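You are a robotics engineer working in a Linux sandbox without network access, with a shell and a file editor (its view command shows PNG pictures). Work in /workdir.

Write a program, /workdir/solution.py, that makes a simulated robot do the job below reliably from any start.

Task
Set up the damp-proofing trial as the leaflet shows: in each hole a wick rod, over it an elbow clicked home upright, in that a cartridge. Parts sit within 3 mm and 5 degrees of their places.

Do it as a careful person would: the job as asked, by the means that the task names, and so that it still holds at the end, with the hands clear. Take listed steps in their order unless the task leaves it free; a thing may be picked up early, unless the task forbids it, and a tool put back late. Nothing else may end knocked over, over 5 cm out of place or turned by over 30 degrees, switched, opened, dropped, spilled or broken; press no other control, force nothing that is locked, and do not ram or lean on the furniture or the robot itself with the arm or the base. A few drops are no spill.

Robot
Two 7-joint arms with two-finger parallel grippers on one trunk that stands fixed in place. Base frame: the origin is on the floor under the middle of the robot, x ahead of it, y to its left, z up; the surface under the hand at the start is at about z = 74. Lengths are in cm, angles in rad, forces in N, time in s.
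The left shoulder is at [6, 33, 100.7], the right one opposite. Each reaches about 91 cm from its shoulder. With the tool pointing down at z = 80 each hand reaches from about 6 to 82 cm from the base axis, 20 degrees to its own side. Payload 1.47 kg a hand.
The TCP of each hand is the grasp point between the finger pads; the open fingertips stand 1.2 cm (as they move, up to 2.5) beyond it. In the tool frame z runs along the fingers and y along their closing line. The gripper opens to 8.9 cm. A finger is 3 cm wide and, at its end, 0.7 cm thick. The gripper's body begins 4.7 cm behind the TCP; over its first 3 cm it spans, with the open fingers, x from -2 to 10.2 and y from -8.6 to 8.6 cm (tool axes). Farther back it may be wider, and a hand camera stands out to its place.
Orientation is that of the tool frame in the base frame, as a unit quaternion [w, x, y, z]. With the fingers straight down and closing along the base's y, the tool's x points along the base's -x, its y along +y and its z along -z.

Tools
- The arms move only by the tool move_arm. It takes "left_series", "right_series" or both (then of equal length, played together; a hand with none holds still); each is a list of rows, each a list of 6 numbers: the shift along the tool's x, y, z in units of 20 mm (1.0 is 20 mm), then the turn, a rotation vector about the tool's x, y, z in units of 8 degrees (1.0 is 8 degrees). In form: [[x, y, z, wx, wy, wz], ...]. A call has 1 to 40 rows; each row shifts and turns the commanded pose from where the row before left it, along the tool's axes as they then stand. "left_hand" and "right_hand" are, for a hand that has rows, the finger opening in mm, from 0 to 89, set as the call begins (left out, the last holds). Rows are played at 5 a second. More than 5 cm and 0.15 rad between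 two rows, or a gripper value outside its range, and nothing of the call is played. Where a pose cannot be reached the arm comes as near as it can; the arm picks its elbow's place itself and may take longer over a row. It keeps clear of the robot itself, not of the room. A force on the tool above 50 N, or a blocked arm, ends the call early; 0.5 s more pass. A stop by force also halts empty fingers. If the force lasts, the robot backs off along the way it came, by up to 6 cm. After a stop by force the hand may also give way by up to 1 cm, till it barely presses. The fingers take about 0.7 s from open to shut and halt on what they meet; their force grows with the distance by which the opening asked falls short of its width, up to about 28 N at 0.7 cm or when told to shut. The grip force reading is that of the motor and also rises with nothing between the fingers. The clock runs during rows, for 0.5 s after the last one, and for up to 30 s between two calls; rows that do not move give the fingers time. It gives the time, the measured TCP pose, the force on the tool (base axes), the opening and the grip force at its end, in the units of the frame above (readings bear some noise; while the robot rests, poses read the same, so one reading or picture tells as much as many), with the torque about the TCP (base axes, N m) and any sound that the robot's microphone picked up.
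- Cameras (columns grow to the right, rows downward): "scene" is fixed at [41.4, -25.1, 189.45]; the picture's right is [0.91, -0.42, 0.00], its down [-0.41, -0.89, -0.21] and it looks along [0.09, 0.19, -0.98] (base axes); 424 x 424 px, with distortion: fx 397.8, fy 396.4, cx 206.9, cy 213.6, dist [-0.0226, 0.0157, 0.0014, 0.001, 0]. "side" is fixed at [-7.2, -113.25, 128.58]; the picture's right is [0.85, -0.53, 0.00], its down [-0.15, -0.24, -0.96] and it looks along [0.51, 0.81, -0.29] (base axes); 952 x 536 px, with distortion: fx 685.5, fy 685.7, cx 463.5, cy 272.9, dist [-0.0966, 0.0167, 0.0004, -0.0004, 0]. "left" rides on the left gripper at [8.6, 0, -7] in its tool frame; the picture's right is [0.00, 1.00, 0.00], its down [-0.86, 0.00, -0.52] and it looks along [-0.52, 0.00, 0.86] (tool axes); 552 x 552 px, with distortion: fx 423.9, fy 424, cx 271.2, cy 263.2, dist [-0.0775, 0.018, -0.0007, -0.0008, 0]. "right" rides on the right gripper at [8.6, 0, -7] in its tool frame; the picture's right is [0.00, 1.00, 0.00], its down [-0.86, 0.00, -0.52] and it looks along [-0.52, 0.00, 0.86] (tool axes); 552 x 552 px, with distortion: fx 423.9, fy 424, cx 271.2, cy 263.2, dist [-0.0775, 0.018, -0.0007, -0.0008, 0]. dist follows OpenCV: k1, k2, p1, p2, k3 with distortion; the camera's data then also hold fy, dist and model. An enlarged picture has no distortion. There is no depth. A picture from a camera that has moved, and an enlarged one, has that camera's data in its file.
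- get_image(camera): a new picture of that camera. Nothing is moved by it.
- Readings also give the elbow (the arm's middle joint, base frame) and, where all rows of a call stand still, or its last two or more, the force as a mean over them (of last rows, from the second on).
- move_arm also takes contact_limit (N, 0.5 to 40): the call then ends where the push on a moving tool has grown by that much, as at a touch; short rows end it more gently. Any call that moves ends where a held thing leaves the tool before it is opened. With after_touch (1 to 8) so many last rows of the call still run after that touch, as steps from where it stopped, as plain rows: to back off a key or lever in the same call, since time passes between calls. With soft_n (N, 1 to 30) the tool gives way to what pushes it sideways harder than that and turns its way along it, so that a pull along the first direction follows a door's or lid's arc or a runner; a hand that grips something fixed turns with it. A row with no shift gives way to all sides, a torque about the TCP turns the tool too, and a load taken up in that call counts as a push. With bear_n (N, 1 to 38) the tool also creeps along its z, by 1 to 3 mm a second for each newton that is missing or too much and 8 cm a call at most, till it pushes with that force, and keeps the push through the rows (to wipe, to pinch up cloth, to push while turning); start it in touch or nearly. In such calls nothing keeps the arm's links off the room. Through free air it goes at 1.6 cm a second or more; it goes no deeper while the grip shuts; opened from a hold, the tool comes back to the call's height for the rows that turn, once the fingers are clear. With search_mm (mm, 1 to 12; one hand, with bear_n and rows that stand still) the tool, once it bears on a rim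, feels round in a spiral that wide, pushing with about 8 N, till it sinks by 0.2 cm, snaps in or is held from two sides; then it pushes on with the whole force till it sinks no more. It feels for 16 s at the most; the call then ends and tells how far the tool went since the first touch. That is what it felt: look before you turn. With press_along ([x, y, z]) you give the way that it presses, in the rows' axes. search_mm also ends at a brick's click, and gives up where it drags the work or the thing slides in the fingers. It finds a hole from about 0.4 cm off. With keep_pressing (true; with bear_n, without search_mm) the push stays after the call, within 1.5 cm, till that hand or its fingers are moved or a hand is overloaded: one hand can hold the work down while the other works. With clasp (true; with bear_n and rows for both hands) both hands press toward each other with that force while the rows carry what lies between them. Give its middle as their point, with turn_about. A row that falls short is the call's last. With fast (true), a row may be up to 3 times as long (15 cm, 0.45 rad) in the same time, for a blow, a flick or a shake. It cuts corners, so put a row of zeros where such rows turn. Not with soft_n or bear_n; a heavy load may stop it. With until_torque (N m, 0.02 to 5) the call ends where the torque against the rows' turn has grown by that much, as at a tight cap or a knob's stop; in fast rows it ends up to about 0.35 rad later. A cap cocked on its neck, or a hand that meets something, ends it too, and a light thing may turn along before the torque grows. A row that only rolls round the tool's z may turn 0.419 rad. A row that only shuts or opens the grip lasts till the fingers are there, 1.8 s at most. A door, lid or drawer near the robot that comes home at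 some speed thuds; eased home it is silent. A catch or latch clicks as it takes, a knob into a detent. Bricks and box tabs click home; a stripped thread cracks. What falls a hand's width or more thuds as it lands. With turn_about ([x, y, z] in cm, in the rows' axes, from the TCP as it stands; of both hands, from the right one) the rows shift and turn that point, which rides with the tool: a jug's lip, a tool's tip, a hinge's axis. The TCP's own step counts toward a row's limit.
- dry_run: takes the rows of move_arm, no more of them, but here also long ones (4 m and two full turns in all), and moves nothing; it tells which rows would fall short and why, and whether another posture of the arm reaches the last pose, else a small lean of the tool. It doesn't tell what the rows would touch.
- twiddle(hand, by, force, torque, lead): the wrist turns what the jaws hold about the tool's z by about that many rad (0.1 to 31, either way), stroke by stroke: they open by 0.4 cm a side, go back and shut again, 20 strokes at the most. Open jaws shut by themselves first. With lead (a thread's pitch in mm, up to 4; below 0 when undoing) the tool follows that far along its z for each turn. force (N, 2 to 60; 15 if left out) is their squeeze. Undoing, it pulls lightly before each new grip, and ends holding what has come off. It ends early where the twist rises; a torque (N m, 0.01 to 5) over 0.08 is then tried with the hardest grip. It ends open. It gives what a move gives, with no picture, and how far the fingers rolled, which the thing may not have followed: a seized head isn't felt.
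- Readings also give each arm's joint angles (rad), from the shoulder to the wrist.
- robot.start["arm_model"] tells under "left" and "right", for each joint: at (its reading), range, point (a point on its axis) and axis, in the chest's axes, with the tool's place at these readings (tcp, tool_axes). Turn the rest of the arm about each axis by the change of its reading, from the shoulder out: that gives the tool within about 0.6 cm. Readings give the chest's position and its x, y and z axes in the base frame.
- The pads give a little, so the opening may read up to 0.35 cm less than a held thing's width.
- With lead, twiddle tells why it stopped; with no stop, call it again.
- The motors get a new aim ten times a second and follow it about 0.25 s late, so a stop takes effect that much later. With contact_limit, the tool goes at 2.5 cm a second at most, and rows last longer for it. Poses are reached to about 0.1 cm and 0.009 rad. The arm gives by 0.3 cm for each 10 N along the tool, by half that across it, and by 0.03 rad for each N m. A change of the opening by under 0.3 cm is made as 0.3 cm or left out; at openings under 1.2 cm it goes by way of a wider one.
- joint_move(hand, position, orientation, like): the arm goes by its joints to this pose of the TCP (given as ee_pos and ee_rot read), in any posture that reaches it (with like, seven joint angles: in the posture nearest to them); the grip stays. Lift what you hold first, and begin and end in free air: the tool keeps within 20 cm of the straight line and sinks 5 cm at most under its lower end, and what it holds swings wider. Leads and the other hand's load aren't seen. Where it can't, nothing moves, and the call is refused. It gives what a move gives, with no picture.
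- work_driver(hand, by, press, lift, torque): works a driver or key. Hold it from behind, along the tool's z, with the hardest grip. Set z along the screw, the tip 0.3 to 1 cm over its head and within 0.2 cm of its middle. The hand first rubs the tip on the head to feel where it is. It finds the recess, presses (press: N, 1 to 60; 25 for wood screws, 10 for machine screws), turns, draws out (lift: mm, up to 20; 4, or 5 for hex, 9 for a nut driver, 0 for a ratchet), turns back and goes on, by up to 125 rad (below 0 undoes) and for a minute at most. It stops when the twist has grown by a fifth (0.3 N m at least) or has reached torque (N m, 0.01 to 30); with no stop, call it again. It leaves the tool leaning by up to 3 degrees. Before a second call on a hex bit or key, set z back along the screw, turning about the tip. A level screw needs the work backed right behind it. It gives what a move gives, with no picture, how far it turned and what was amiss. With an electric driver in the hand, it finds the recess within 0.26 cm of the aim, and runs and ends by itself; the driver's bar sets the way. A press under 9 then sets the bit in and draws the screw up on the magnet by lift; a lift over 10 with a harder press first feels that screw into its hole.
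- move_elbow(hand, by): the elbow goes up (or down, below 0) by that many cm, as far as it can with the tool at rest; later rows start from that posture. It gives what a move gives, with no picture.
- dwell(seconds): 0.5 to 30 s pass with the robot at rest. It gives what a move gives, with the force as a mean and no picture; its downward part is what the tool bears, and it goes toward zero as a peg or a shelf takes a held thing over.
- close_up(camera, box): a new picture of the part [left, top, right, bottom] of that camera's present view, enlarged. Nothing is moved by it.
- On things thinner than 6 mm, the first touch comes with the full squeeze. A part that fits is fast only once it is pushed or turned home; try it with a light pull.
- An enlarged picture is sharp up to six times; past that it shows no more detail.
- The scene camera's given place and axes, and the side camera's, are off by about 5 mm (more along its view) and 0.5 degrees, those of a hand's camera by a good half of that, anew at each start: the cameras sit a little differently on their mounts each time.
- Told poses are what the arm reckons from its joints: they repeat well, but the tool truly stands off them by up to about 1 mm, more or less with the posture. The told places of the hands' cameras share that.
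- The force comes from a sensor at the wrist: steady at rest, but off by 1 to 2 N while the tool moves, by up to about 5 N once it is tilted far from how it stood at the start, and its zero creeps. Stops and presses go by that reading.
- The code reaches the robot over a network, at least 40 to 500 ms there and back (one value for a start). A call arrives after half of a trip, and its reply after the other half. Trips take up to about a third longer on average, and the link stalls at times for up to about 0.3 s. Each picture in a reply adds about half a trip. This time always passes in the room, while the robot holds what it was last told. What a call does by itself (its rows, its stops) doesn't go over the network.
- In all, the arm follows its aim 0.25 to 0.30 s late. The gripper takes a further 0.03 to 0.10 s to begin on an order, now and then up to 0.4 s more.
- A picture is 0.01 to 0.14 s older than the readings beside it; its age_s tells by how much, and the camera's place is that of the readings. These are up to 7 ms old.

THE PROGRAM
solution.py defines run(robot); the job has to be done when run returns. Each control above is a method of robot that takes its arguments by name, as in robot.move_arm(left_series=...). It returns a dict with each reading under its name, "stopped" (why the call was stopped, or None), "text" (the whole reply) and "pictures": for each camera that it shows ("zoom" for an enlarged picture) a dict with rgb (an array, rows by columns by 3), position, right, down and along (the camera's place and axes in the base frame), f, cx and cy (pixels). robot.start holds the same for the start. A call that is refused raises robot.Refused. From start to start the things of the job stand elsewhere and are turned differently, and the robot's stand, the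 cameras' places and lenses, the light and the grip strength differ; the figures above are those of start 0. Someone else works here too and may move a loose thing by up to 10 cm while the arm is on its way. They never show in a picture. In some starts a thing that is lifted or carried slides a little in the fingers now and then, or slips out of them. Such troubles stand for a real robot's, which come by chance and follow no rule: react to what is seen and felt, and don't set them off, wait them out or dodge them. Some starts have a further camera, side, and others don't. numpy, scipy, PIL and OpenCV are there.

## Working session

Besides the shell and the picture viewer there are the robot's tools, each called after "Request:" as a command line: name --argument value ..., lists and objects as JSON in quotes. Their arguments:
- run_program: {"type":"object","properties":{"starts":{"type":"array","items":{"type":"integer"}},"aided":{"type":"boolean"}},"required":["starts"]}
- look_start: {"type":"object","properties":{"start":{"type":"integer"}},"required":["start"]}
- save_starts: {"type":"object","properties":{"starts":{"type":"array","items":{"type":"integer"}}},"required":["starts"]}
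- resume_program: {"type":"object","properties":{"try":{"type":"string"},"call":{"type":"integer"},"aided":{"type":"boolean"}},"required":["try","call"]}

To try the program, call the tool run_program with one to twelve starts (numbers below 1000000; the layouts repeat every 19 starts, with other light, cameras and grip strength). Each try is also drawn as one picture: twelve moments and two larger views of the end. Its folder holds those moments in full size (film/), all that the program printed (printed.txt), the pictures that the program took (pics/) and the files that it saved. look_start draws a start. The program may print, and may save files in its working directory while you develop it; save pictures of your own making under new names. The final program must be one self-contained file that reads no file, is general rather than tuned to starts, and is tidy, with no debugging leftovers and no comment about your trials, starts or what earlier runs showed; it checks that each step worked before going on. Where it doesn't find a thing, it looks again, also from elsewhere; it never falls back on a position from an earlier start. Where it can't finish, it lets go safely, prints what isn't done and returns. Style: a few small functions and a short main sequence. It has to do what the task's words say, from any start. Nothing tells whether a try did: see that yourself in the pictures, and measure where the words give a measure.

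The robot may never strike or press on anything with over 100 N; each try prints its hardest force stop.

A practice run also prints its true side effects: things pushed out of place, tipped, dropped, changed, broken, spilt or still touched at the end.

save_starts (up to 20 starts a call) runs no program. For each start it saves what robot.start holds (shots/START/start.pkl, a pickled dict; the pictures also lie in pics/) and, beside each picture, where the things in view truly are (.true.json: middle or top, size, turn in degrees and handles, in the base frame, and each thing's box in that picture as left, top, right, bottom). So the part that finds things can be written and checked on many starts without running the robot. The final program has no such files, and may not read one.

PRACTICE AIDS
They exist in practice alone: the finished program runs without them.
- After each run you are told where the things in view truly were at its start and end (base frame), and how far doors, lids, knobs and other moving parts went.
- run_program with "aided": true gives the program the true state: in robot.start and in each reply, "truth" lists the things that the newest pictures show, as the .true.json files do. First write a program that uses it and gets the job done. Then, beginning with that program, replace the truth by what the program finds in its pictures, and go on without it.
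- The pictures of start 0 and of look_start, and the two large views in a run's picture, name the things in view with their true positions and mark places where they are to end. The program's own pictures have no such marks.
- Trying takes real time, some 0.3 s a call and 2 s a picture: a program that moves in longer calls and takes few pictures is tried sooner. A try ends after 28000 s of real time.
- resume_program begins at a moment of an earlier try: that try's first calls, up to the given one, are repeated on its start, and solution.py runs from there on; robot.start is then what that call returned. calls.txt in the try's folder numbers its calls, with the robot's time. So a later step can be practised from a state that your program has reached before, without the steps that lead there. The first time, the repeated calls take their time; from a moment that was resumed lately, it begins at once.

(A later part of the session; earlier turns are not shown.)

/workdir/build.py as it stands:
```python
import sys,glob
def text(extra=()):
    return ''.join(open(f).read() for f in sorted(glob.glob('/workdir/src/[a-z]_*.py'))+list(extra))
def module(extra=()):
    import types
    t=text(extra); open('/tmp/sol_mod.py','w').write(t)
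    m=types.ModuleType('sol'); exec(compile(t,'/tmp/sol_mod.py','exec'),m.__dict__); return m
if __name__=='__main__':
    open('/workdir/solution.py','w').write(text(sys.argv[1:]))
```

```bash
cd /workdir && cat src/g_plan.py src/h_moves.py
```

```text
# ---------------------------------------------------------------- planning

HOVER, LIFT = 7.0, 2.5


def back_off(pose, by):
    return pose @ shift(z=-by)


def routes(bench, arm, start, goal, skin, ignore=(), last_joint=None):
    """Clear ways between two poses, the low and straight ones first."""
    turns = arm.whole_turns(start, goal, last_joint)
    tight = min(1.0, bench.room([start, goal], skin, ignore) - 0.1)
    middle = (start[:3, 3] + goal[:3, 3]) / 2
    detours = (None, middle - (12, 0, 0), (start[0, 3], goal[1, 3]), (goal[0, 3], start[1, 3]))
    for rise, detour in itertools.product((0, 2.5, 5, 8, 12, 16, 20, 24), detours):
        height = max(start[2, 3], goal[2, 3]) + rise
        first, last = [arm.within_reach(raised(pose, height - pose[2, 3])) for pose in (start, goal)]
        across = between(first, last, roll=turns)
        if detour is not None:
            bend = np.interp(np.linspace(0, 1, len(across) + 1)[1:], (0, 0.5, 1), (0, 1, 0))
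            aside = np.r_[detour[:2] - (first[:2, 3] + last[:2, 3]) / 2, 0]
            across = [frame(aside * part) @ pose for part, pose in zip(bend, across)]
            across = [pose for a, b in zip([first] + across, across) for pose in between(a, b)]
        ends = between(start, first, 2.0), between(last, goal, 2.0)
        if (max(map(arm.stretch, across)) < MAX_STRETCH and bench.room(across, skin, ignore) > 1.0
                and bench.room(ends[0] + ends[1], skin, ignore) > tight):
            yield ends[0] + [first] + across + [last] + ends[1]


class Stance:
    """The hand at one end of a move; turn tells which way round it holds a part that looks the same both ways."""

    def __init__(self, bench, arm, grip, turn, pose, passes, ignore):
        self.bench, self.arm, self.grip, self.turn, self.pose = bench, arm, grip, turn, pose
        self.passes, self.ignore, self.cost, self.winding = passes, ignore, arm.strain(pose), arm.winding(pose)
        self.misses = 0

    def opening(self):
        """How wide the fingers have room to open; None if the hand has no room or reach."""
        poses, width = self.passes(), self.grip.width
        if max(map(self.arm.stretch, poses)) > MAX_STRETCH + 0.5:
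            return None
        shut = self.bench.room([self.pose], hand_skin(width), self.ignore)
        for opening, margin in ((width + 2.0, min(0.55, shut - 0.05)), (width + 1.0, 0.25)):
            if shut > 0.25 and self.bench.room(poses, hand_skin(round(opening, 1)), self.ignore) > margin:
                return opening if self.arm.posture(self.pose) is not None else None
        return None


class Goal:
    """Where a part is to go: into a hole, given as its pose, or onto the table."""

    def __init__(self, bench, kind, pose, hole=None):
        self.bench, self.kind, self.pose, self.hole = bench, kind, pose, hole
        self.way_in = np.array([0, 0, -LIFT]) if hole is None else bench.wall[:3, :3] @ kind.way_in
        self.direction = self.way_in / np.linalg.norm(self.way_in)

    def ready(self, hand):
        """The hand's pose just before the part goes in."""
        return frame(-self.way_in) @ hand

    def deepest(self, hand):
        """The hand's pose with the part home, or as far in as the fingers may go."""
        if self.hole is None or self.kind is not rod:
            return hand
        tips = place(inverse(self.bench.wall) @ hand, hand_skin(1.2))
        return frame(-self.direction * max(0, tips[tips[:, 2] < 14.5, 0].max() + 0.5)) @ hand

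    def passes(self, hand):
        end = self.deepest(hand)
        return between(self.ready(hand), end) + [self.ready(hand), back_off(end, 4)]

    def stances(self, arm, grip, ignore):
        ignore = ignore + [thing for thing in self.bench.things if self.hole is not None and thing.hole == self.hole]
        turns = self.kind.turns if self.kind is cartridge else [frame()]
        hands = [self.pose @ turn @ grip.pose for turn in turns]
        stances = [Stance(self.bench, arm, grip, turn, self.deepest(hand), functools.partial(self.passes, hand), ignore)
                   for turn, hand in zip(turns, hands)]
        return [stance for stance in stances if np.isfinite(stance.cost)]


class Move:
    """One arm's way of taking a thing to a goal."""

    def __init__(self, thing, goal, pick, drop, cost):
        self.thing, self.goal, self.pick, self.drop, self.cost = thing, goal, pick, drop, cost
        self.bench, self.arm, self.grip, self.kind = pick.bench, pick.arm, pick.grip, thing.kind
        self.held = inverse(self.grip.pose)

    def skin(self):
        """The hand's skin together with that of the part it holds."""
        return np.vstack([hand_skin(self.grip.width), place(self.held, self.kind.skin)])

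    def target(self):
        """The part's last pose, as this arm reckons."""
        as_gauged = frame() if self.goal.hole is None or self.arm.wall is None else self.arm.wall @ inverse(self.bench.wall)
        return as_gauged @ self.goal.pose @ self.drop.turn

    def hand(self):
        """The hand's pose with the part at its goal."""
        return self.target() @ inverse(self.held)

    def in_hand(self):
        return -0.4 < self.arm.gap - self.grip.width < 0.3

    def works(self):
        if self.pick.misses > 1 or self.pick.opening is None or self.drop.opening is None:
            return False
        start, end = raised(self.pick.pose, LIFT), self.goal.ready(self.hand())
        way = next(routes(self.bench, self.arm, start, end, self.skin(), self.drop.ignore), None)
        self.pick.misses += way is None
        return way is not None


def approach(pose):
    return [back_off(pose, by) for by in (0, 1.5, 3, 5, HOVER)]


def picks_of(bench, arms, thing):
    """The ways to take hold of a thing, by arm and grip."""
    picks = {}
    for arm, grip in itertools.product(arms, thing.kind.grips):
        hands = [thing.pose @ turn @ grip.pose for turn in thing.kind.turns]
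        stances = [Stance(bench, arm, grip, turn, hand, functools.partial(approach, hand), [thing])
                   for turn, hand in zip(thing.kind.turns, hands)]
        picks[arm, grip] = [stance for stance in stances if np.isfinite(stance.cost)]
    return picks


def best_move(picks, goal, favourite=None):
    """The easiest move that works, given the picks of each thing."""
    moves = []
    for thing in picks:
        for (arm, grip), stances in picks[thing].items():
            if stances and (grip.final or goal.hole is None):
                base = grip.cost + distance(thing.pose, goal.pose) / 80 + thing.setbacks + 0.3 * (arm is not favourite)
                moves += [Move(thing, goal, pick, drop, base + pick.cost + drop.cost + abs(pick.winding - drop.winding) / 300)
                          for drop in goal.stances(arm, grip, [thing]) for pick in stances]
    return next((move for move in sorted(moves, key=lambda move: move.cost) if move.works()), None)


def in_the_way(bench, point, margin=0):
    """Whether something tall here would hinder the hands at the rods and the holes."""
    x, y, _ = place(inverse(bench.wall), point)
    return x < margin and abs(y) < 30 + margin


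def free_spots(bench, thing, near, keep_off):
    """Places on the table, well apart, where a thing has room to stand; the handiest first."""
    column = np.array([(0, 0, z) for z in (2, 5, 9, 13)], float) + (0, 0, TABLE_Z)
    others = [other for other in bench.things if other is not thing]
    rated = []
    for x, y in itertools.product(np.arange(-24, 20, 2.0), np.arange(-60, 61, 2.0)):
        spot = place(bench.wall, (x, y, 0)) * (1, 1, 0)
        behind = x > -6 and abs(y) < 34
        if behind or bench.inland(spot) < 6 or keep_off and in_the_way(bench, spot, 1.5):
            continue
        if keep_off and any(other.kind in (rod, elbow) and other.hole is None
                            and np.linalg.norm(other.middle()[:2] - spot[:2]) < 16 for other in others):
            continue
        room = min([gaps(other.kind.shape, other.pose, column + spot).min() for other in others
                    if np.linalg.norm(other.middle()[:2] - spot[:2]) < other.kind.size / 2 + 10] + [9.0])
        if room > 4:
            rated.append((np.linalg.norm(spot[:2] - near[:2]) - 4 * room - 2 * min(bench.inland(spot), 12), spot))
    spots = []
    for _, spot in sorted(rated, key=lambda pair: pair[0]):
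        if all(np.linalg.norm(spot - other) > 5 for other in spots):
            spots.append(spot)
    upright = frame(turn=bench.wall[:3, :3]) @ thing.kind.restings[0]
    return [frame(spot - upright[:3, :3] @ thing.kind.middle * (1, 1, 0)) @ upright for spot in spots]


def move_aside(bench, arms, thing, onward=None):
    """A move to a free spot: out of the way, or to where the thing can be taken on to a further goal."""
    picks, home = {thing: picks_of(bench, arms, thing)}, thing.pose
    if not any(stance.opening for stances in picks[thing].values() for stance in stances):
        return None
    near = thing.middle() if onward is None else place(onward.pose, (-12, 0, 0)) * 0.6 + thing.middle() * 0.4
    for spot in free_spots(bench, thing, near, keep_off=onward is None)[:25]:
        move = best_move(picks, Goal(bench, thing.kind, spot))
        if move and onward is not None:
            thing.pose = spot
            move = best_move({thing: picks_of(bench, arms, thing)}, onward) and move
            thing.pose = home
        if move:
            return move
    return None


def hemmed_in(bench, thing):
    """Whether a thing stands so near the wall that the parts on it would bar the way to it."""
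    x, y, _ = place(inverse(bench.wall), thing.middle())
    return x > -12 and abs(y) < 29 and thing.setbacks < 4


def moves_toward(bench, arms, goal, favourite):
    """Moves that put a part into a hole or prepare for that, the most urgent first; None for each that fails."""
    for thing in sorted(bench.loose(cartridge), key=lambda thing: thing.pose[1, 3]):
        if goal.kind is not cartridge and in_the_way(bench, thing.middle()) and thing.setbacks < 4:
            yield move_aside(bench, arms, thing)
    things = sorted(bench.loose(goal.kind), key=lambda thing: distance(thing.pose, goal.pose) + 80 * thing.setbacks)
    for group in ([thing for thing in things if hemmed_in(bench, thing) and goal.kind is not rod], things):
        yield best_move({thing: picks_of(bench, arms, thing) for thing in group}, goal, favourite)
        for thing in group:
            yield move_aside(bench, arms, thing, goal)
    for thing, kind in itertools.product(things, PARTS):
        for other in bench.loose(kind):
            if kind is not goal.kind and np.linalg.norm(other.middle() - thing.middle()) < 15:
                yield move_aside(bench, arms, other)


# ---------------------------------------------------------------- getting about and looking

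FIRST_LOOKS = {"left": [((33, 45, 111), 0, -11), ((33, 16, 111), 0, -11), ((50, 35, 108), -20, -10)],
               "right": [((33, -42, 111), 0, -11), ((33, -13, 111), 0, -11), ((58, -25, 108), 0, -5)]}
FURTHER_LOOKS = [(16, -16), (16, 16), (14, -42), (14, 42), (-14, -45), (-14, -15), (-14, 15), (-14, 45),
                 (16, 0), (-5, -30), (-5, 0), (-5, 30), (35, -45), (35, 45)]


def aloft(bench, arm, pose, skin):
    """The pose, raised until the hand may swing over everything."""
    top = max([TABLE_Z + 14.5] + [place(thing.pose, thing.kind.skin)[:, 2].max() for thing in bench.things])
    return arm.within_reach(raised(pose, max(0, top + 6 - place(pose, skin)[:, 2].min())))


def clear_way(bench, arm, goal, skin, ignore=()):
    ways = routes(bench, arm, arm.aim, goal, skin, ignore, arm.read("joint angles")[6])
    return next(filter(arm.can_follow, itertools.islice(ways, 5)), None)


def travel(bench, arm, goal, skin=None, ignore=()):
    """Go along a clear way to a pose."""
    way = clear_way(bench, arm, goal, arm.skin if skin is None else skin, ignore)
    insist(arm.follow(way) if way else "no clear way")


def fly(bench, arm, goal, skin=None, ignore=()):
    """Go up, and then by the joints to above a pose."""
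    skin = arm.skin if skin is None else skin
    top = aloft(bench, arm, arm.aim, skin)
    if distance(arm.aim, top) > 0.5:
        way = clear_way(bench, arm, top, skin, ignore)
        insist(arm.follow(way) if way else arm.go(top, contact_limit=12))
    arm.swing_to(aloft(bench, arm, goal, skin))


def make_room(bench, arms, worker=None):
    """Take every arm but the working one to its rest."""
    for arm in arms:
        if arm is not worker and not arm.resting:
            fly(bench, arm, arm.rest_pose)


def survey(arms):
    """Look over the table with both hands; gives what stands there."""
    views = []
    for arm, other in zip(arms, arms[::-1]):
        other.swing_to(other.rest_pose)
        shots = []
        for look in FIRST_LOOKS[arm.name]:
            arm.swing_to(hand_pose(*look))
            shots.append((arm.photograph(), arm.pose, arm.gap))
        arm.calibrate(shots)
        views += [arm.view(*shot) for shot in shots]
    wall = find_wall(views)
    if wall is None:
        raise Setback("the wall was not found")
    bench = Bench(wall, find_table(views))
    bench.observe(views)
    return bench


def viewpoint(bench, arms, point):
    """The arm and the pose that give the best view of a point on the table."""
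    best = (np.inf, None, None)
    for arm, yaw, tilt in itertools.product(arms, range(0, 360, 30), (-30, -15, 0, 15)):
        camera = hand_pose((0, 0, 0), yaw, tilt) @ arm.mount
        pose = hand_pose(point - camera[:3, 3] + camera[:3, 2] * 36 / camera[2, 2], yaw, tilt)
        pose = aloft(bench, arm, pose, hand_skin(8.9))
        x, y, z = place(inverse(pose @ arm.mount), point)
        sight = np.linspace(place(pose, arm.mount[:3, 3]), point, 30)
        cost = (arm.strain(pose) / 4 + 4 * (x ** 2 + y ** 2) / z ** 2 + z / 30 + 0.1 * arm.resting
                + max(0, 1 - gaps(WALL, bench.wall, sight).min()) + 9 * (bench.room([pose], hand_skin(8.9)) < 3))
        best = min(best, (cost, arm, pose), key=lambda option: option[0])
    return best[1:]


def take_stock(bench, arms, near=None, thorough=False):
    """Look from further places for as long as a part is missing, first near where it was."""
    points = [place(bench.wall, (x, y, 3)) for x, y in FURTHER_LOOKS]
    if near is not None:
        points = sorted(points + [np.r_[near[:2], TABLE_Z + 3]], key=lambda point: np.linalg.norm(point[:2] - near[:2]))
    for point in points:
        if not thorough and all(len(bench.all(kind)) >= kind.count for kind in PARTS):
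            return
        arm, pose = viewpoint(bench, arms, point)
        with contextlib.suppress(Setback):
            make_room(bench, arms, arm)
            fly(bench, arm, pose)
            arm.jaws(8.9)
            bench.observe([arm.look()])


def gauge_wall(bench, arms, arm):
    """Measure the holes from close by, so that they are known the way this arm reckons."""
    views = []
    make_room(bench, arms, arm)
    for y in (-15 * arm.side, 0, 15 * arm.side):
        pose = arm.within_reach(bench.wall @ hand_pose((-8, y, 13), 0, 15))
        with contextlib.suppress(Setback):
            if not views:
                fly(bench, arm, pose)
                arm.jaws(8.9)
            travel(bench, arm, pose)
            views.append(arm.look())
    for view, thing in itertools.product(views, bench.things):
        if place(inverse(bench.wall), thing.middle())[0] < 3:
            view.hidden |= view.cover(thing.kind.shape, thing.pose, 4)
    wall, share = fit([WALL] + MOUTHS, bench.wall, [(view, view.hidden) for view in views],
                      (0.3, 0.3, 0.2, 0.1, 0.1, 0.6)) if views else (None, 0)
    arm.wall = wall if share > 0.3 else bench.wall
```

```bash
cd /workdir && cat src/i_job.py v/x_dev.py
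```

```text
# ---------------------------------------------------------------- handling one part

SNUG, LOOSE = (0.1, 0.03, 0.1, 0.2, 0.5, 0.2), (0.6, 0.03, 0.6, 0.3, 6, 0.3)
SLIDES = [frame()] + [shift(x, 0, z) @ spin("y", turn) for x in (-0.7, 0.7) for z in (-0.7, 0.7) for turn in (-14, 0, 14)]
NUDGES = [(0, 0), (0, 0.25), (0, -0.25), (0.25, 0), (-0.25, 0), (0, 0.5), (0, -0.5)]
BORE_DEPTH, BORE_PLAY, MAX_LEAN = 1.4, 0.22, 1.6


def check_pick(move):
    """Look at the thing to be taken; gives the hand's pose for that."""
    bench, thing = move.bench, move.thing
    bench.observe([move.arm.look()])
    grasp = thing.pose @ move.pick.turn @ move.grip.pose
    if thing not in bench.things or distance(grasp, move.pick.pose) > 1.5 or angle(grasp, move.pick.pose) > 10:
        raise Setback(f"the {move.kind.name} is not where it was")
    if bench.room(approach(grasp), hand_skin(round(move.pick.opening, 1)), [thing]) < 0.1:
        raise Setback(f"no room at the {move.kind.name}")
    return grasp


def take(move):
    """Close the fingers on the thing."""
    bench, arm = move.bench, move.arm
    fly(bench, arm, back_off(move.pick.pose, HOVER))
    arm.jaws(move.pick.opening)
    travel(bench, arm, back_off(check_pick(move), HOVER))
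    grasp = check_pick(move)
    try:
        arm.settle(back_off(grasp, HOVER - 1))
        insist(arm.go(grasp, 1.0, contact_limit=8))
        arm.jaws(0)
        insist(not move.in_hand() and f"the {move.kind.name} was not gripped well")
    except Setback:
        move.thing.setbacks += 1
        arm.jaws(move.pick.opening)
        arm.go(back_off(grasp, HOVER))
        raise
    bench.things.remove(move.thing)


def carry(move):
    """Lift the held part and bring it to just before its goal."""
    bench, arm, ready, ignore = move.bench, move.arm, move.goal.ready(move.hand()), move.drop.ignore
    insist(arm.go(raised(arm.aim, LIFT), 0.6))
    way = clear_way(bench, arm, ready, move.skin(), ignore)
    if way:
        return insist(arm.follow(way))
    fly(bench, arm, ready, move.skin(), ignore)
    travel(bench, arm, ready, move.skin(), ignore)


def gauge_grip(move):
    """See how the part sits in the fingers now, for it may have slid."""
    view, tool, shapes = move.arm.look(), move.arm.pose, [move.kind.shape]
    view.blockers, view.colours["pale"] = (fingers(move.arm.gap, PADS + LINKS[:2]), tool), view.colours["grey"]
    views, pads = [(view, np.zeros_like(view.hidden))], tool @ shift(z=1)
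    pose, share = fit(shapes, tool @ move.held, views, SNUG, pads, (6, 4, 3))
    guesses = [fit(shapes, pads @ slide @ shift(z=-1) @ move.held, views, LOOSE, pads, (28, 20, 12, 7, 4, 3)) for slide in SLIDES]
    slid, slid_share = max(guesses, key=lambda guess: guess[1])
    if slid_share > max(0.45, share + 0.14):
        pose, _ = fit(shapes, slid, views, LOOSE, pads, (6, 4, 3))
    move.held = inverse(tool) @ pose


def press(arm, end, direction, limit, beyond, clicks=False):
    """Push toward a pose, yielding sideways, until it clicks, bottoms or is passed; gives the way left and whether it is firm.

    A part has bottomed when it stands still near the pose under clearly more force than it took to slide.
    """
    unloaded, arm.snapped, righted, sliding, before = arm.read("ft_force"), False, 0.0, 0.0, np.inf
    arm.go(end, 0.4, contact_limit=min(8, limit))
    for _ in range(40):
        force, pose, aim = arm.read("ft_force") - unloaded, arm.pose, arm.aim
        push, left = -force @ direction, (end - pose)[:3, 3] @ direction
        sliding, before = max(sliding, push) if before - left > 0.12 else sliding, left
        firm = arm.snapped or not clicks and left < 0.5 and push > min(sliding + 4, limit)
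        if firm or push > limit or left + beyond < 0.08:
            break
        if angle(pose, end) > 0.5 and righted < 2.5:
            righted += 0.7 * angle(pose, end)
            aim = frame(aim[:3, 3], twist(np.r_[0, 0, 0, 0.7 * turn_between(pose, end)])[:3, :3] @ aim[:3, :3])
        step = np.clip(left - 0.1, 0.3 if beyond and limit > 8 else 0.15, 0.5 if push < limit - 8 else 0.3)
        if arm.go(frame(step * direction + 0.03 * (force + push * direction)) @ aim, 0.25):
            break
    arm.go(frame(-left * direction) @ end)
    return left, firm or arm.snapped


def feed(move):
    """Bring the held part into its place, or as far as the fingers may go; tells whether it is surely home."""
    bench, arm, goal, kind = move.bench, move.arm, move.goal, move.kind
    across = np.array([bench.wall[:3, 1], np.cross(goal.direction, bench.wall[:3, 1])])
    for nudge in NUDGES:
        gauge_grip(move)
        hand = frame(nudge @ across) @ move.hand()
        if bench.room(goal.passes(hand), hand_skin(move.grip.width), move.drop.ignore) < 0.15:
            insist(goal.hole is not None and f"the {kind.name} has slid too far in the fingers")
            hand = move.drop.pose
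        arm.settle(goal.ready(hand))
        if goal.hole is None:
            left, home = press(arm, hand, goal.direction, 3, 0.6)
        else:
            left, home = press(arm, goal.deepest(hand), goal.direction, kind.force, 0.35 * (kind is not rod), kind is elbow)
        insist(not move.in_hand() and f"the {kind.name} has left the fingers")
        if left < (1.5 if goal.hole is None else kind.slack):
            return home and kind is not rod
        insist(arm.go(goal.ready(hand), 1.0))
    raise Setback(f"the {kind.name} does not go in")


def deliver(move):
    """Carry the held part to its goal and let go of it; tells whether it is surely home."""
    carry(move)
    home, thing = feed(move), move.thing
    thing.pose, thing.hole, thing.seen_from = move.goal.pose @ move.drop.turn, move.goal.hole, np.inf
    move.bench.things.append(thing)
    move.arm.jaws(move.drop.opening)
    return home


def drooping(move):
    """The pose that a rod sinks to when it is let go part way in its hole."""
    hole = move.target() @ inverse(rod.seat)
    middle = place(inverse(hole) @ move.arm.pose @ move.held, (0, 0, 0))[0] - BORE_DEPTH
    slope = BORE_PLAY / max(2.0, middle + 5.5) * (middle < 0)
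    return hole @ shift(BORE_DEPTH, 0, -BORE_PLAY / 2) @ spin("y", -np.degrees(slope)) @ shift(middle)


def regrip(move, pose, grip):
    """Take hold of a part as it sits in its hole, set it straight and press it home."""
    arm, way = move.arm, move.goal.direction
    move.grip, move.held = grip, inverse(grip.pose)
    arm.go(pose @ grip.pose, 1.0, contact_limit=8)
    arm.jaws(0)
    left, firm = np.inf, False
    if move.in_hand():
        arm.go(frame(-way * ((move.hand() - arm.aim)[:3, 3] @ way)) @ move.hand(), 0.3)
        left, firm = press(arm, move.hand(), way, move.kind.force, 0.8)
    arm.jaws(move.drop.opening)
    return firm and left < 0.5


def push_home(move):
    """Push a part that sits in its hole the rest of the way with the closed fingers."""
    arm, way, kind = move.arm, move.goal.direction, move.kind
    tips = place(frame(turn=move.drop.pose[:3, :3]), [(x, 0, fingertip(0)) for x in (-1.49, 1.49)])
    lead = tips[(tips @ way).argmax()] if np.ptp(tips @ way) > 0.3 else tips.mean(0)
    hand = frame(place(move.target(), kind.back) - lead, move.drop.pose[:3, :3])
    behind = frame(-(kind.slack + 1) * way) @ hand
    insist(arm.slide(-way * ((arm.aim - behind)[:3, 3] @ way), contact_limit=12))
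    arm.settle(behind)
    arm.jaws(0)
    left, firm = press(arm, hand, way, 38, 0.5, kind is elbow)
    insist(arm.go(behind))
    arm.jaws(move.drop.opening)
    return firm or abs(left) < 0.15


def inspect(move):
    """The pose of a cartridge that stands in its elbow."""
    arm, target = move.arm, move.target()
    insist(arm.go(back_off(target @ move.grip.pose, 4)))
    view = arm.look()
    pose, share = fit([CARTRIDGE], target, [(view, move.bench.hiding(view, cartridge, target, move.thing))],
                      (0.12, 0.12, 0.12, 3, 3, 0.01), target @ shift(z=2), (16, 10, 6, 4, 3))
    return pose if share > 0.5 else target


def finish(move, home):
    """Set right what is still amiss with a part that has been let go in its hole."""
    for _ in range(5):
        if not home:
            home = regrip(move, drooping(move), END_GRIP) if move.kind is rod else push_home(move)
            continue
        pose = inspect(move) if move.kind is cartridge else move.target()
        if angle(pose, move.target()) < MAX_LEAN:
            return
        home = regrip(move, pose, move.grip)
    insist(not home and f"the {move.kind.name} is not home")


def set_down(move):
    """Put a part that is still in the hand back onto the table."""
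    bench, arm = move.bench, move.arm
    for spot in free_spots(bench, move.thing, arm.pose[:3, 3], keep_off=move.kind is cartridge):
        goal = Goal(bench, move.kind, spot)
        for drop in sorted(goal.stances(arm, move.grip, []), key=lambda drop: drop.cost + angle(drop.pose, arm.pose) / 200):
            if drop.opening:
                move.goal, move.drop = goal, drop
                return deliver(move)
    raise Setback(f"no place to put the {move.kind.name} down")


# ---------------------------------------------------------------- the job

def recover(move, arms):
    """After a setback, put down what is still in the hand and look for what has gone."""
    bench, thing = move.bench, move.thing
    for _ in range(3):
        if thing not in bench.things and move.in_hand():
            thing.setbacks += 1
            with contextlib.suppress(Setback):
                set_down(move)
    insist(thing not in bench.things and move.in_hand() and f"the {move.kind.name} cannot be put down")
    take_stock(bench, arms, move.arm.pose[:3, 3])


def fill(bench, arms, kind, hole):
    """Get a part of a kind into a hole."""
    goal, searches = Goal(bench, kind, bench.wall @ HOLES[hole] @ kind.seat, hole), 0
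    for _ in range(16):
        move = next(filter(None, moves_toward(bench, arms, goal, next((arm for arm in arms if not arm.resting), None))), None)
        if move is None:
            searches += 1
            insist(searches > 2 and f"no {kind.name} can be taken")
            take_stock(bench, arms, thorough=True)
            continue
        try:
            if move.goal is goal and move.arm.wall is None:
                gauge_wall(bench, arms, move.arm)
            make_room(bench, arms, move.arm)
            take(move)
            home = deliver(move)
        except Setback as setback:
            print("Setback:", setback)
            recover(move, arms)
            continue
        if move.goal is goal:
            return finish(move, home)
    raise Setback("too many setbacks")


def let_go(bench, arms):
    """Lower whatever is still held until it rests on something, and take the hands away."""
    for arm in arms:
        if arm.gap > 0.5 and arm.read("finger_force") > 8:
            arm.go(raised(arm.aim, -30), contact_limit=3)
            arm.jaws(min(8.9, arm.gap + 2))
    with contextlib.suppress(Setback):
        make_room(bench, arms)


def run(robot):
    arms, bench = [Arm(robot, "left"), Arm(robot, "right")], None
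    steps = list(itertools.product(PARTS, reversed(range(len(HOLES)))))
    try:
        bench = survey(arms)
        take_stock(bench, arms)
        while steps:
            fill(bench, arms, *steps[0])
            steps.pop(0)
    except Setback as setback:
        print(f"Stopped ({setback}). Not done:", ", ".join(f"{kind.name} {hole + 1}" for kind, hole in steps))
    if bench:
        let_go(bench, arms)


# ======== dev logging
import pickle, time, traceback
np.set_printoptions(precision=2, suppress=True, linewidth=250)
LOG = open("log.txt", "w"); SHOTS = []; G = {"n": 0, "pic": 0, "t0": time.time(), "time": 0, "bench": None, "truth": None}
def log(*a):
    print(*a, file=LOG, flush=True)
def ypr(P):
    return np.array([wrapped(heading(P[:3, 1]) - 90), -np.degrees(np.arcsin(np.clip(P[2, 0], -1, 1))), np.degrees(np.arcsin(P[2, 1]))]).round(1)
class Spy:
    def __init__(self, robot):
        self.r = robot; self.start = robot.start; self.Refused = robot.Refused
    def __getattr__(self, name):
        def call(**k):
            G["n"] += 1
            try:
                r = getattr(self.r, name)(**k)
            except self.Refused as e:
                log(f"  #{G['n']} {name} REFUSED {e}"); raise
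            if name == "get_image":
                G["truth"] = r.get("truth"); G["pic"] += 1; G["picture"] = r["pictures"][k["camera"]]
            elif name == "dry_run":
                if "would fall short" in r["text"]: log(f"  #{G['n']} dry", r["text"][:260].replace("\n", " | "))
            else:
                h = k.get("hand") or ("left" if "left_series" in k else "right")
                P = frame(r[h + "_ee_pos"], Rotation.from_quat(np.roll(r[h + "_ee_rot"], -1)).as_matrix())
                G["time"] = r["time"]
                extra = [l for l in r["text"].split("\n") if l.startswith("heard") or "reach" in l]
                log(f"  #{G['n']} t{r['time']:.0f} {h[0]} {'J' if name == 'joint_move' else len(k[h + '_series'])}", P[:3, 3], ypr(P), "F", np.round(r[h + "_ft_force"], 1),
                    "T", np.array(r[h + "_torque"]), "g", r[h + "_finger_gap"], "j3,7", np.array(r[h + "_joint angles"])[[2, 6]], (r["stopped"] or "")[-150:].replace("the commanded pose now lies on the row's line, as far along as the tool got", "")[-60 if "as much" in (r["stopped"] or "") else 0:], *extra)
            return r
        return call
NAMES = {"wick rod": "wick rod", "elbow": "feed elbow", "cartridge": "fluid cartridge"}
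def versus(kind, pose):
    c = place(pose, {"wick rod": (0, 0, 0), "elbow": (2.3, 0, 1.325), "cartridge": (0, 0, 7.25)}[kind.name])
    T = [t for t in G["truth"] or [] if t["name"] == NAMES[kind.name]]
    if not T: return f"est {c}"
    t = min(T, key=lambda t: np.linalg.norm(t["centre"] - c))
    ax = pose[:3, 2 if kind is cartridge else 0]
    return f"est-true {c - t['centre']} axis {ax} true {t['centre']} yaw {t['yaw']} tilt {t['tilt']} ft {t.get('foot_top_z')}"
def state():
    b = G["bench"]
    return b and dict(wall=b.wall, table=b.table, things=[(t.kind.name, t.pose, t.hole, t.seen_from) for t in b.things])
_look = Arm.look
def look(self):
    v = _look(self); p = dict(G["picture"]); p["rgb"] = cv2.imencode(".jpg", p["rgb"], [cv2.IMWRITE_JPEG_QUALITY, 97, cv2.IMWRITE_JPEG_SAMPLING_FACTOR, cv2.IMWRITE_JPEG_SAMPLING_FACTOR_444])[1]
    m = G.get("move")
    SHOTS.append(dict(n=G["n"], why=traceback.extract_stack()[-2].name, pic=p, arm=self.name, pose=self.pose, gap=self.gap, cast=self.cast, err=self.camera_error, wall=self.wall, truth=G["truth"], state=state(),
                      move=m and dict(kind=m.kind.name, held=m.held, grip=m.grip.pose, target=m.target(), hole=m.goal.hole)))
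    log(f"  #{G['n']} shot {len(SHOTS) - 1} {SHOTS[-1]['why']}")
    return v
Arm.look = look
def wrap(name, after=None, before=None):
    f = globals()[name]
    def g(*a, **k):
        s = before(*a, **k) if before else None
        try:
            r = f(*a, **k)
        except Setback as e:
            log(f"! {name}: {e}"); raise
        if after: after(r, s, *a, **k)
        return r
    globals()[name] = g
def _take(m):
    G["move"] = m
    log(f"== t{G['time']:.0f} real {time.time() - G['t0']:.0f} {m.arm.name} {m.kind.name} at", m.thing.middle(), "->", m.goal.hole if m.goal.hole is not None else m.goal.pose[:3, 3], "grip", m.kind.grips.index(m.grip), ypr(m.pick.pose), ypr(m.drop.pose), "open", m.pick.opening, m.drop.opening)
def _survey(r, s, arms):
    G["bench"] = r; log("survey wall", r.wall[:3, 3], heading(r.wall[:3, 0]), [(k.name, len(r.all(k))) for k in PARTS + (rest, rack)])
def _grip(r, s, m):
    D = m.held @ m.grip.pose
    log("> grip shift", place(m.held, m.kind.middle) - place(inverse(m.grip.pose), m.kind.middle), "turn", np.degrees(Rotation.from_matrix(D[:3, :3]).as_rotvec()), "SLID" if distance(s, m.held) > 0.3 or angle(s, m.held) > 1.8 else "", versus(m.kind, m.arm.pose @ m.held))
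wrap("survey", _survey); wrap("take", None, _take); wrap("deliver"); wrap("carry")
wrap("take_stock", lambda r, s, b, *a, **k: log("> stock", [(k.name, len(b.all(k))) for k in PARTS]))
wrap("check_pick", lambda r, s, m: log("> pick", versus(m.kind, m.thing.pose)))
wrap("gauge_grip", _grip, lambda m: m.held)
wrap("gauge_wall", lambda r, s, b, arms, a: log("> wall", a.name, a.wall[:3, 3], np.degrees(turn_between(frame(), a.wall)), a.wall is b.wall))
wrap("press", lambda r, s, a, *x: log("> press left", round(r[0], 2), r[1], "snap" if a.snapped else ""))
wrap("push_home", lambda r, s, m: log("> push", r)); wrap("regrip", lambda r, s, m, *a: log("> regrip", r))
wrap("set_down", None, lambda m: log("> set_down")); wrap("finish"); wrap("feed")
wrap("inspect", lambda r, s, m: log("> inspect off", place(r, m.kind.middle) - place(m.target(), m.kind.middle), np.degrees(turn_between(m.target(), r)), versus(m.kind, r)))
_run = run
def print(*a, **k):
    import builtins
    builtins.print(*a, **k) if k else (log("P", *a), builtins.print(" ".join(map(str, a))[:70]))
def run(robot):
    try:
        _run(Spy(robot))
    except Exception:
        log(traceback.format_exc()); raise
    finally:
        log(f"END t{G['time']:.0f} real {time.time() - G['t0']:.0f} cpu {time.process_time():.0f}"); pickle.dump(SHOTS, open("shots.pkl", "wb"))
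```

```bash
cd /workdir && cat seg.py && for s in 7 9; do echo "--- $s"; grep -v "^  #" runs/018_start$s/log.txt | grep -n -m6 -B3 "^! take" | cut -c1-260; done
```

```text
import sys,re,glob
def seg(run,t0,t1):
    f=glob.glob(f'/workdir/runs/{run}*/log.txt')[0]; on=False
    for l in open(f):
        m=re.search(r' t(\d+) ',l)
        if m: on=t0<=int(m.group(1))<=t1
        if on:
            l=re.sub(r' j3,7 \[.*?\]','',l.rstrip()); l=l.replace('nd): the force on the tool changed by as much as was asked;','TOUCH').replace('; the commanded pose is now the measured one','')
            l=re.sub(r' +',' ',l).replace('[ ','[').replace(' ]',']')
            if '-T' not in sys.argv: l=re.sub(r' T \[.*?\]','',l)
            print(l[:230])
seg(sys.argv[1],int(sys.argv[2]),int(sys.argv[3]))
--- 7
87-== t689 real 667 left elbow at [55.98 35.82 76.55] -> [ 36.57 -16.84  75.17] grip 10 [-93.2  -0.   -0. ] [-90.1  -0.   -0. ] open 4.7 4.7
88-> pick est-true [0.06 0.06 0.  ] axis [ 1.   -0.05  0.  ] true [55.8, 35.7, 76.5] yaw -94.0 tilt 90 ft [74.0, 79.1]
89-> pick est-true [0.01 0.03 0.01] axis [ 1.   -0.06  0.  ] true [55.8, 35.7, 76.5] yaw -94.0 tilt 90 ft [74.0, 79.1]
90:! take: stopped in row 7 (left hand): the force on the tool changed by as much as was asked; the commanded pose now lies on the row's line, as far along as the tool got
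--
93-== t712 real 681 left elbow at [55.8  35.73 76.56] -> [ 36.57 -16.84  75.17] grip 10 [-93.3  -0.    0. ] [-90.1  -0.   -0. ] open 4.7 4.7
94-> pick est-true [0.01 0.03 0.01] axis [ 1.   -0.06  0.  ] true [55.8, 35.7, 76.5] yaw -94.0 tilt 90 ft [74.0, 79.1]
95-> pick est-true [0.01 0.03 0.01] axis [ 1.   -0.06  0.  ] true [55.8, 35.7, 76.5] yaw -94.0 tilt 90 ft [74.0, 79.1]
96:! take: stopped in row 7 (left hand): the force on the tool changed by as much as was asked; the commanded pose now lies on the row's line, as far along as the tool got
--
99-== t732 real 694 left elbow at [55.8  35.73 76.56] -> [ 36.57 -16.84  75.17] grip 10 [-93.2  -0.    0. ] [-90.1  -0.   -0. ] open 4.7 4.7
100-> pick est-true [0.01 0.03 0.01] axis [ 1.   -0.06  0.  ] true [55.8, 35.7, 76.5] yaw -94.0 tilt 90 ft [74.0, 79.1]
101-> pick est-true [0.01 0.02 0.02] axis [ 1.   -0.06  0.  ] true [55.8, 35.7, 76.5] yaw -94.0 tilt 90 ft [74.0, 79.1]
102:! take: stopped in row 6 (left hand): the force on the tool changed by as much as was asked; the commanded pose now lies on the row's line, as far along as the tool got
--
105-== t751 real 707 left elbow at [55.8  35.72 76.57] -> [ 36.57 -16.84  75.17] grip 10 [-93.3  -0.    0. ] [-90.1  -0.   -0. ] open 4.7 4.7
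106-> pick est-true [0.01 0.02 0.02] axis [ 1.   -0.06  0.  ] true [55.8, 35.7, 76.5] yaw -94.0 tilt 90 ft [74.0, 79.1]
107-> pick est-true [0.02 0.06 0.02] axis [ 1.   -0.06  0.  ] true [55.8, 35.7, 76.5] yaw -94.0 tilt 90 ft [74.0, 79.1]
108:! take: stopped in row 7 (left hand): the force on the tool changed by as much as was asked; the commanded pose now lies on the row's line, as far along as the tool got
--
111-== t770 real 720 left elbow at [55.81 35.77 76.57] -> [ 36.57 -16.84  75.17] grip 10 [-93.3  -0.    0. ] [-90.1  -0.   -0. ] open 4.7 4.7
112-> pick est-true [0.02 0.06 0.02] axis [ 1.   -0.06  0.  ] true [55.8, 35.7, 76.5] yaw -94.0 tilt 90 ft [74.0, 79.1]
113-> pick est-true [0.   0.05 0.02] axis [ 1.   -0.06  0.  ] true [55.8, 35.7, 76.5] yaw -94.0 tilt 90 ft [74.0, 79.1]
114:! take: stopped in row 6 (left hand): the force on the tool changed by as much as was asked; the commanded pose now lies on the row's line, as far along as the tool got
--
117-== t790 real 733 left elbow at [55.79 35.75 76.57] -> [ 36.57 -16.84  75.17] grip 10 [-93.4  -0.    0. ] [-90.1  -0.   -0. ] open 4.7 4.7
118-> pick est-true [0.   0.05 0.02] axis [ 1.   -0.06  0.  ] true [55.8, 35.7, 76.5] yaw -94.0 tilt 90 ft [74.0, 79.1]
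119-> pick est-true [0.01 0.04 0.03] axis [ 1.   -0.06  0.  ] true [55.8, 35.7, 76.5] yaw -94.0 tilt 90 ft [74.0, 79.1]
120:! take: stopped in row 6 (left hand): the force on the tool changed by as much as was asked; the commanded pose now lies on the row's line, as far along as the tool got
--- 9
75-== t695 real 645 left elbow at [63.03 45.29 76.55] -> [44.68  4.96 75.17] grip 10 [-59.9   0.    0. ] [-90.1   0.   -0. ] open 4.7 4.7
76-> pick est-true [-0.09 -0.1  -0.  ] axis [0.87 0.5  0.  ] true [63.0, 45.4, 76.5] yaw -60.0 tilt 90 ft [74.0, 79.1]
77-> pick est-true [-0.06 -0.04 -0.  ] axis [0.87 0.5  0.  ] true [63.0, 45.4, 76.5] yaw -60.0 tilt 90 ft [74.0, 79.1]
78:! take: stopped in row 7 (left hand): the force on the tool changed by as much as was asked; the commanded pose now lies on the row's line, as far along as the tool got
--
81-== t720 real 662 left elbow at [62.93 45.36 76.55] -> [44.68  4.96 75.17] grip 9 [-90.1   0.    0. ] [-120.1    0.    -0. ] open 4.7 4.7
82-> pick est-true [-0.06 -0.04 -0.  ] axis [0.87 0.5  0.  ] true [63.0, 45.4, 76.5] yaw -60.0 tilt 90 ft [74.0, 79.1]
83-> pick est-true [-0.1  -0.02 -0.01] axis [0.87 0.5  0.  ] true [63.0, 45.4, 76.5] yaw -60.0 tilt 90 ft [74.0, 79.1]
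84:! take: stopped in row 6 (left hand): the force on the tool changed by as much as was asked; the commanded pose now lies on the row's line, as far along as the tool got
--
87-== t741 real 675 left elbow at [62.89 45.37 76.54] -> [44.68  4.96 75.17] grip 9 [-90.   0.   0.] [-120.1    0.    -0. ] open 4.7 4.7
88-> pick est-true [-0.1  -0.02 -0.01] axis [0.87 0.5  0.  ] true [63.0, 45.4, 76.5] yaw -60.0 tilt 90 ft [74.0, 79.1]
89-> pick est-true [-0.09 -0.06 -0.02] axis [ 0.87  0.5  -0.  ] true [63.0, 45.4, 76.5] yaw -60.0 tilt 90 ft [74.0, 79.1]
90:! take: stopped in row 6 (left hand): the force on the tool changed by as much as was asked; the commanded pose now lies on the row's line, as far along as the tool got
--
93-== t760 real 687 left elbow at [62.89 45.33 76.53] -> [44.68  4.96 75.17] grip 9 [-90.   0.   0.] [-120.1    0.    -0. ] open 4.7 4.7
94-> pick est-true [-0.09 -0.06 -0.02] axis [ 0.87  0.5  -0.  ] true [63.0, 45.4, 76.5] yaw -60.0 tilt 90 ft [74.0, 79.1]
95-> pick est-true [-0.1  -0.04 -0.02] axis [ 0.87  0.5  -0.  ] true [63.0, 45.4, 76.5] yaw -60.0 tilt 90 ft [74.0, 79.1]
96:! take: stopped in row 7 (left hand): the force on the tool changed by as much as was asked; the commanded pose now lies on the row's line, as far along as the tool got
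--
99-== t780 real 700 left elbow at [62.88 45.35 76.53] -> [44.68  4.96 75.17] grip 9 [-90.1   0.    0. ] [-120.1    0.    -0. ] open 4.7 4.7
100-> pick est-true [-0.1  -0.04 -0.02] axis [ 0.87  0.5  -0.  ] true [63.0, 45.4, 76.5] yaw -60.0 tilt 90 ft [74.0, 79.1]
101-> pick est-true [-0.08 -0.04 -0.03] axis [ 0.87  0.5  -0.  ] true [63.0, 45.4, 76.5] yaw -60.0 tilt 90 ft [74.0, 79.1]
102:! take: stopped in row 7 (left hand): the force on the tool changed by as much as was asked; the commanded pose now lies on the row's line, as far along as the tool got
--
105-== t800 real 713 left elbow at [62.9  45.35 76.52] -> [44.68  4.96 75.17] grip 9 [-90.   0.   0.] [-120.1    0.    -0. ] open 4.7 4.7
106-> pick est-true [-0.08 -0.04 -0.03] axis [ 0.87  0.5  -0.  ] true [63.0, 45.4, 76.5] yaw -60.0 tilt 90 ft [74.0, 79.1]
107-> pick est-true [-0.11 -0.04 -0.03] axis [ 0.87  0.5  -0.  ] true [63.0, 45.4, 76.5] yaw -60.0 tilt 90 ft [74.0, 79.1]
108:! take: stopped in row 6 (left hand): the force on the tool changed by as much as was asked; the commanded pose now lies on the row's line, as far along as the tool got
```

```bash
cd /workdir && cat t14.py
```

```text
import build, pickle, numpy as np, time, sys, truth, walls, glob, json, data
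S=build.module(); np.set_printoptions(precision=1,suppress=True,linewidth=200)
def thing(t):
    n=t['name']; c=np.array(t['centre'])
    if n=='wick rod': return S.Thing(S.rod,S.frame(c)@S.spin('z',t['yaw']+90))
    if n=='feed elbow': return S.Thing(S.elbow,S.frame(c)@S.spin('z',t['yaw']+90)@S.shift(-2.3,0,-1.325))
    if n=='fluid cartridge' and t['tilt']<5: return S.Thing(S.cartridge,S.frame(c-(0,0,7.2)))
    if n=='fluid cartridge': return S.Thing(S.cartridge,S.frame(c)@S.spin('z',180)@S.ALONG_X@S.shift(z=-7.25))
def make(s):
    x,y=walls.W[s]; wall=S.shift(x,y,74)
    b=S.Bench(wall,np.float32([[[x-27,y-65]],[[x+48,y-65]],[[x+48,y+65]],[[x-27,y+65]]]))
    b.things=[t for t in map(thing,truth.things(s)) if t]
    R=b.all(S.rod); P=R[0].pose.copy(); P[:3,3]=np.mean([r.pose[:3,3] for r in R],0)-(0,0,2)
    b.things+=[S.Thing(S.rest,P),S.Thing(S.rack,S.shift(x-6.875,y-36,74))]
    class Rb: start=pickle.load(open(f'shots/{s}/start.pkl','rb'))
    return b,[S.Arm(Rb,n) for n in ('left','right')]
def desc(m):
    def tl(P): return f"y{S.wrapped(S.heading(P[:3,1])-90):.0f}t{-np.degrees(np.arcsin(P[2,0])):.0f}"
    n=m.arm.whole_turns(m.pick.pose,m.drop.pose)
    return f"{m.arm.name[0].upper()}{m.thing.kind.name[0]}{m.goal.hole if m.goal.hole is not None else m.goal.pose[:2,3].round().astype(int).tolist()}"+(f"[{tl(m.pick.pose)}>{tl(m.drop.pose)}]" if m.thing.kind is S.cartridge or not m.pick.grip.final else '')+('@' if n else '')+(f"s{max(m.arm.stretch(m.drop.pose),m.arm.stretch(m.pick.pose)):.0f}" if max(m.arm.stretch(m.drop.pose),m.arm.stretch(m.pick.pose))>60 else '')
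if __name__=='__main__':
  for s in [int(a) for a in sys.argv[1:]] or range(19):
    b,arms=make(s); t0=time.time(); out=[]; fav=None
    for kind in (S.rod,S.elbow,S.cartridge):
        for hole in (4,3,2,1,0):
            for _ in range(8):
                m=next(filter(None,S.moves_toward(b,arms,S.Goal(b,kind,b.wall@S.HOLES[hole]@kind.seat,hole),fav)),None)
                if m is None: out.append(f'FAIL-{kind.name}{hole}'); break
                out.append(desc(m)); m.thing.pose=m.goal.pose; m.thing.hole=m.goal.hole; fav=m.arm
                if m.goal.hole is not None: break
    print(s,f'{time.time()-t0:.0f}s',len(out),' '.join(out),flush=True)
```

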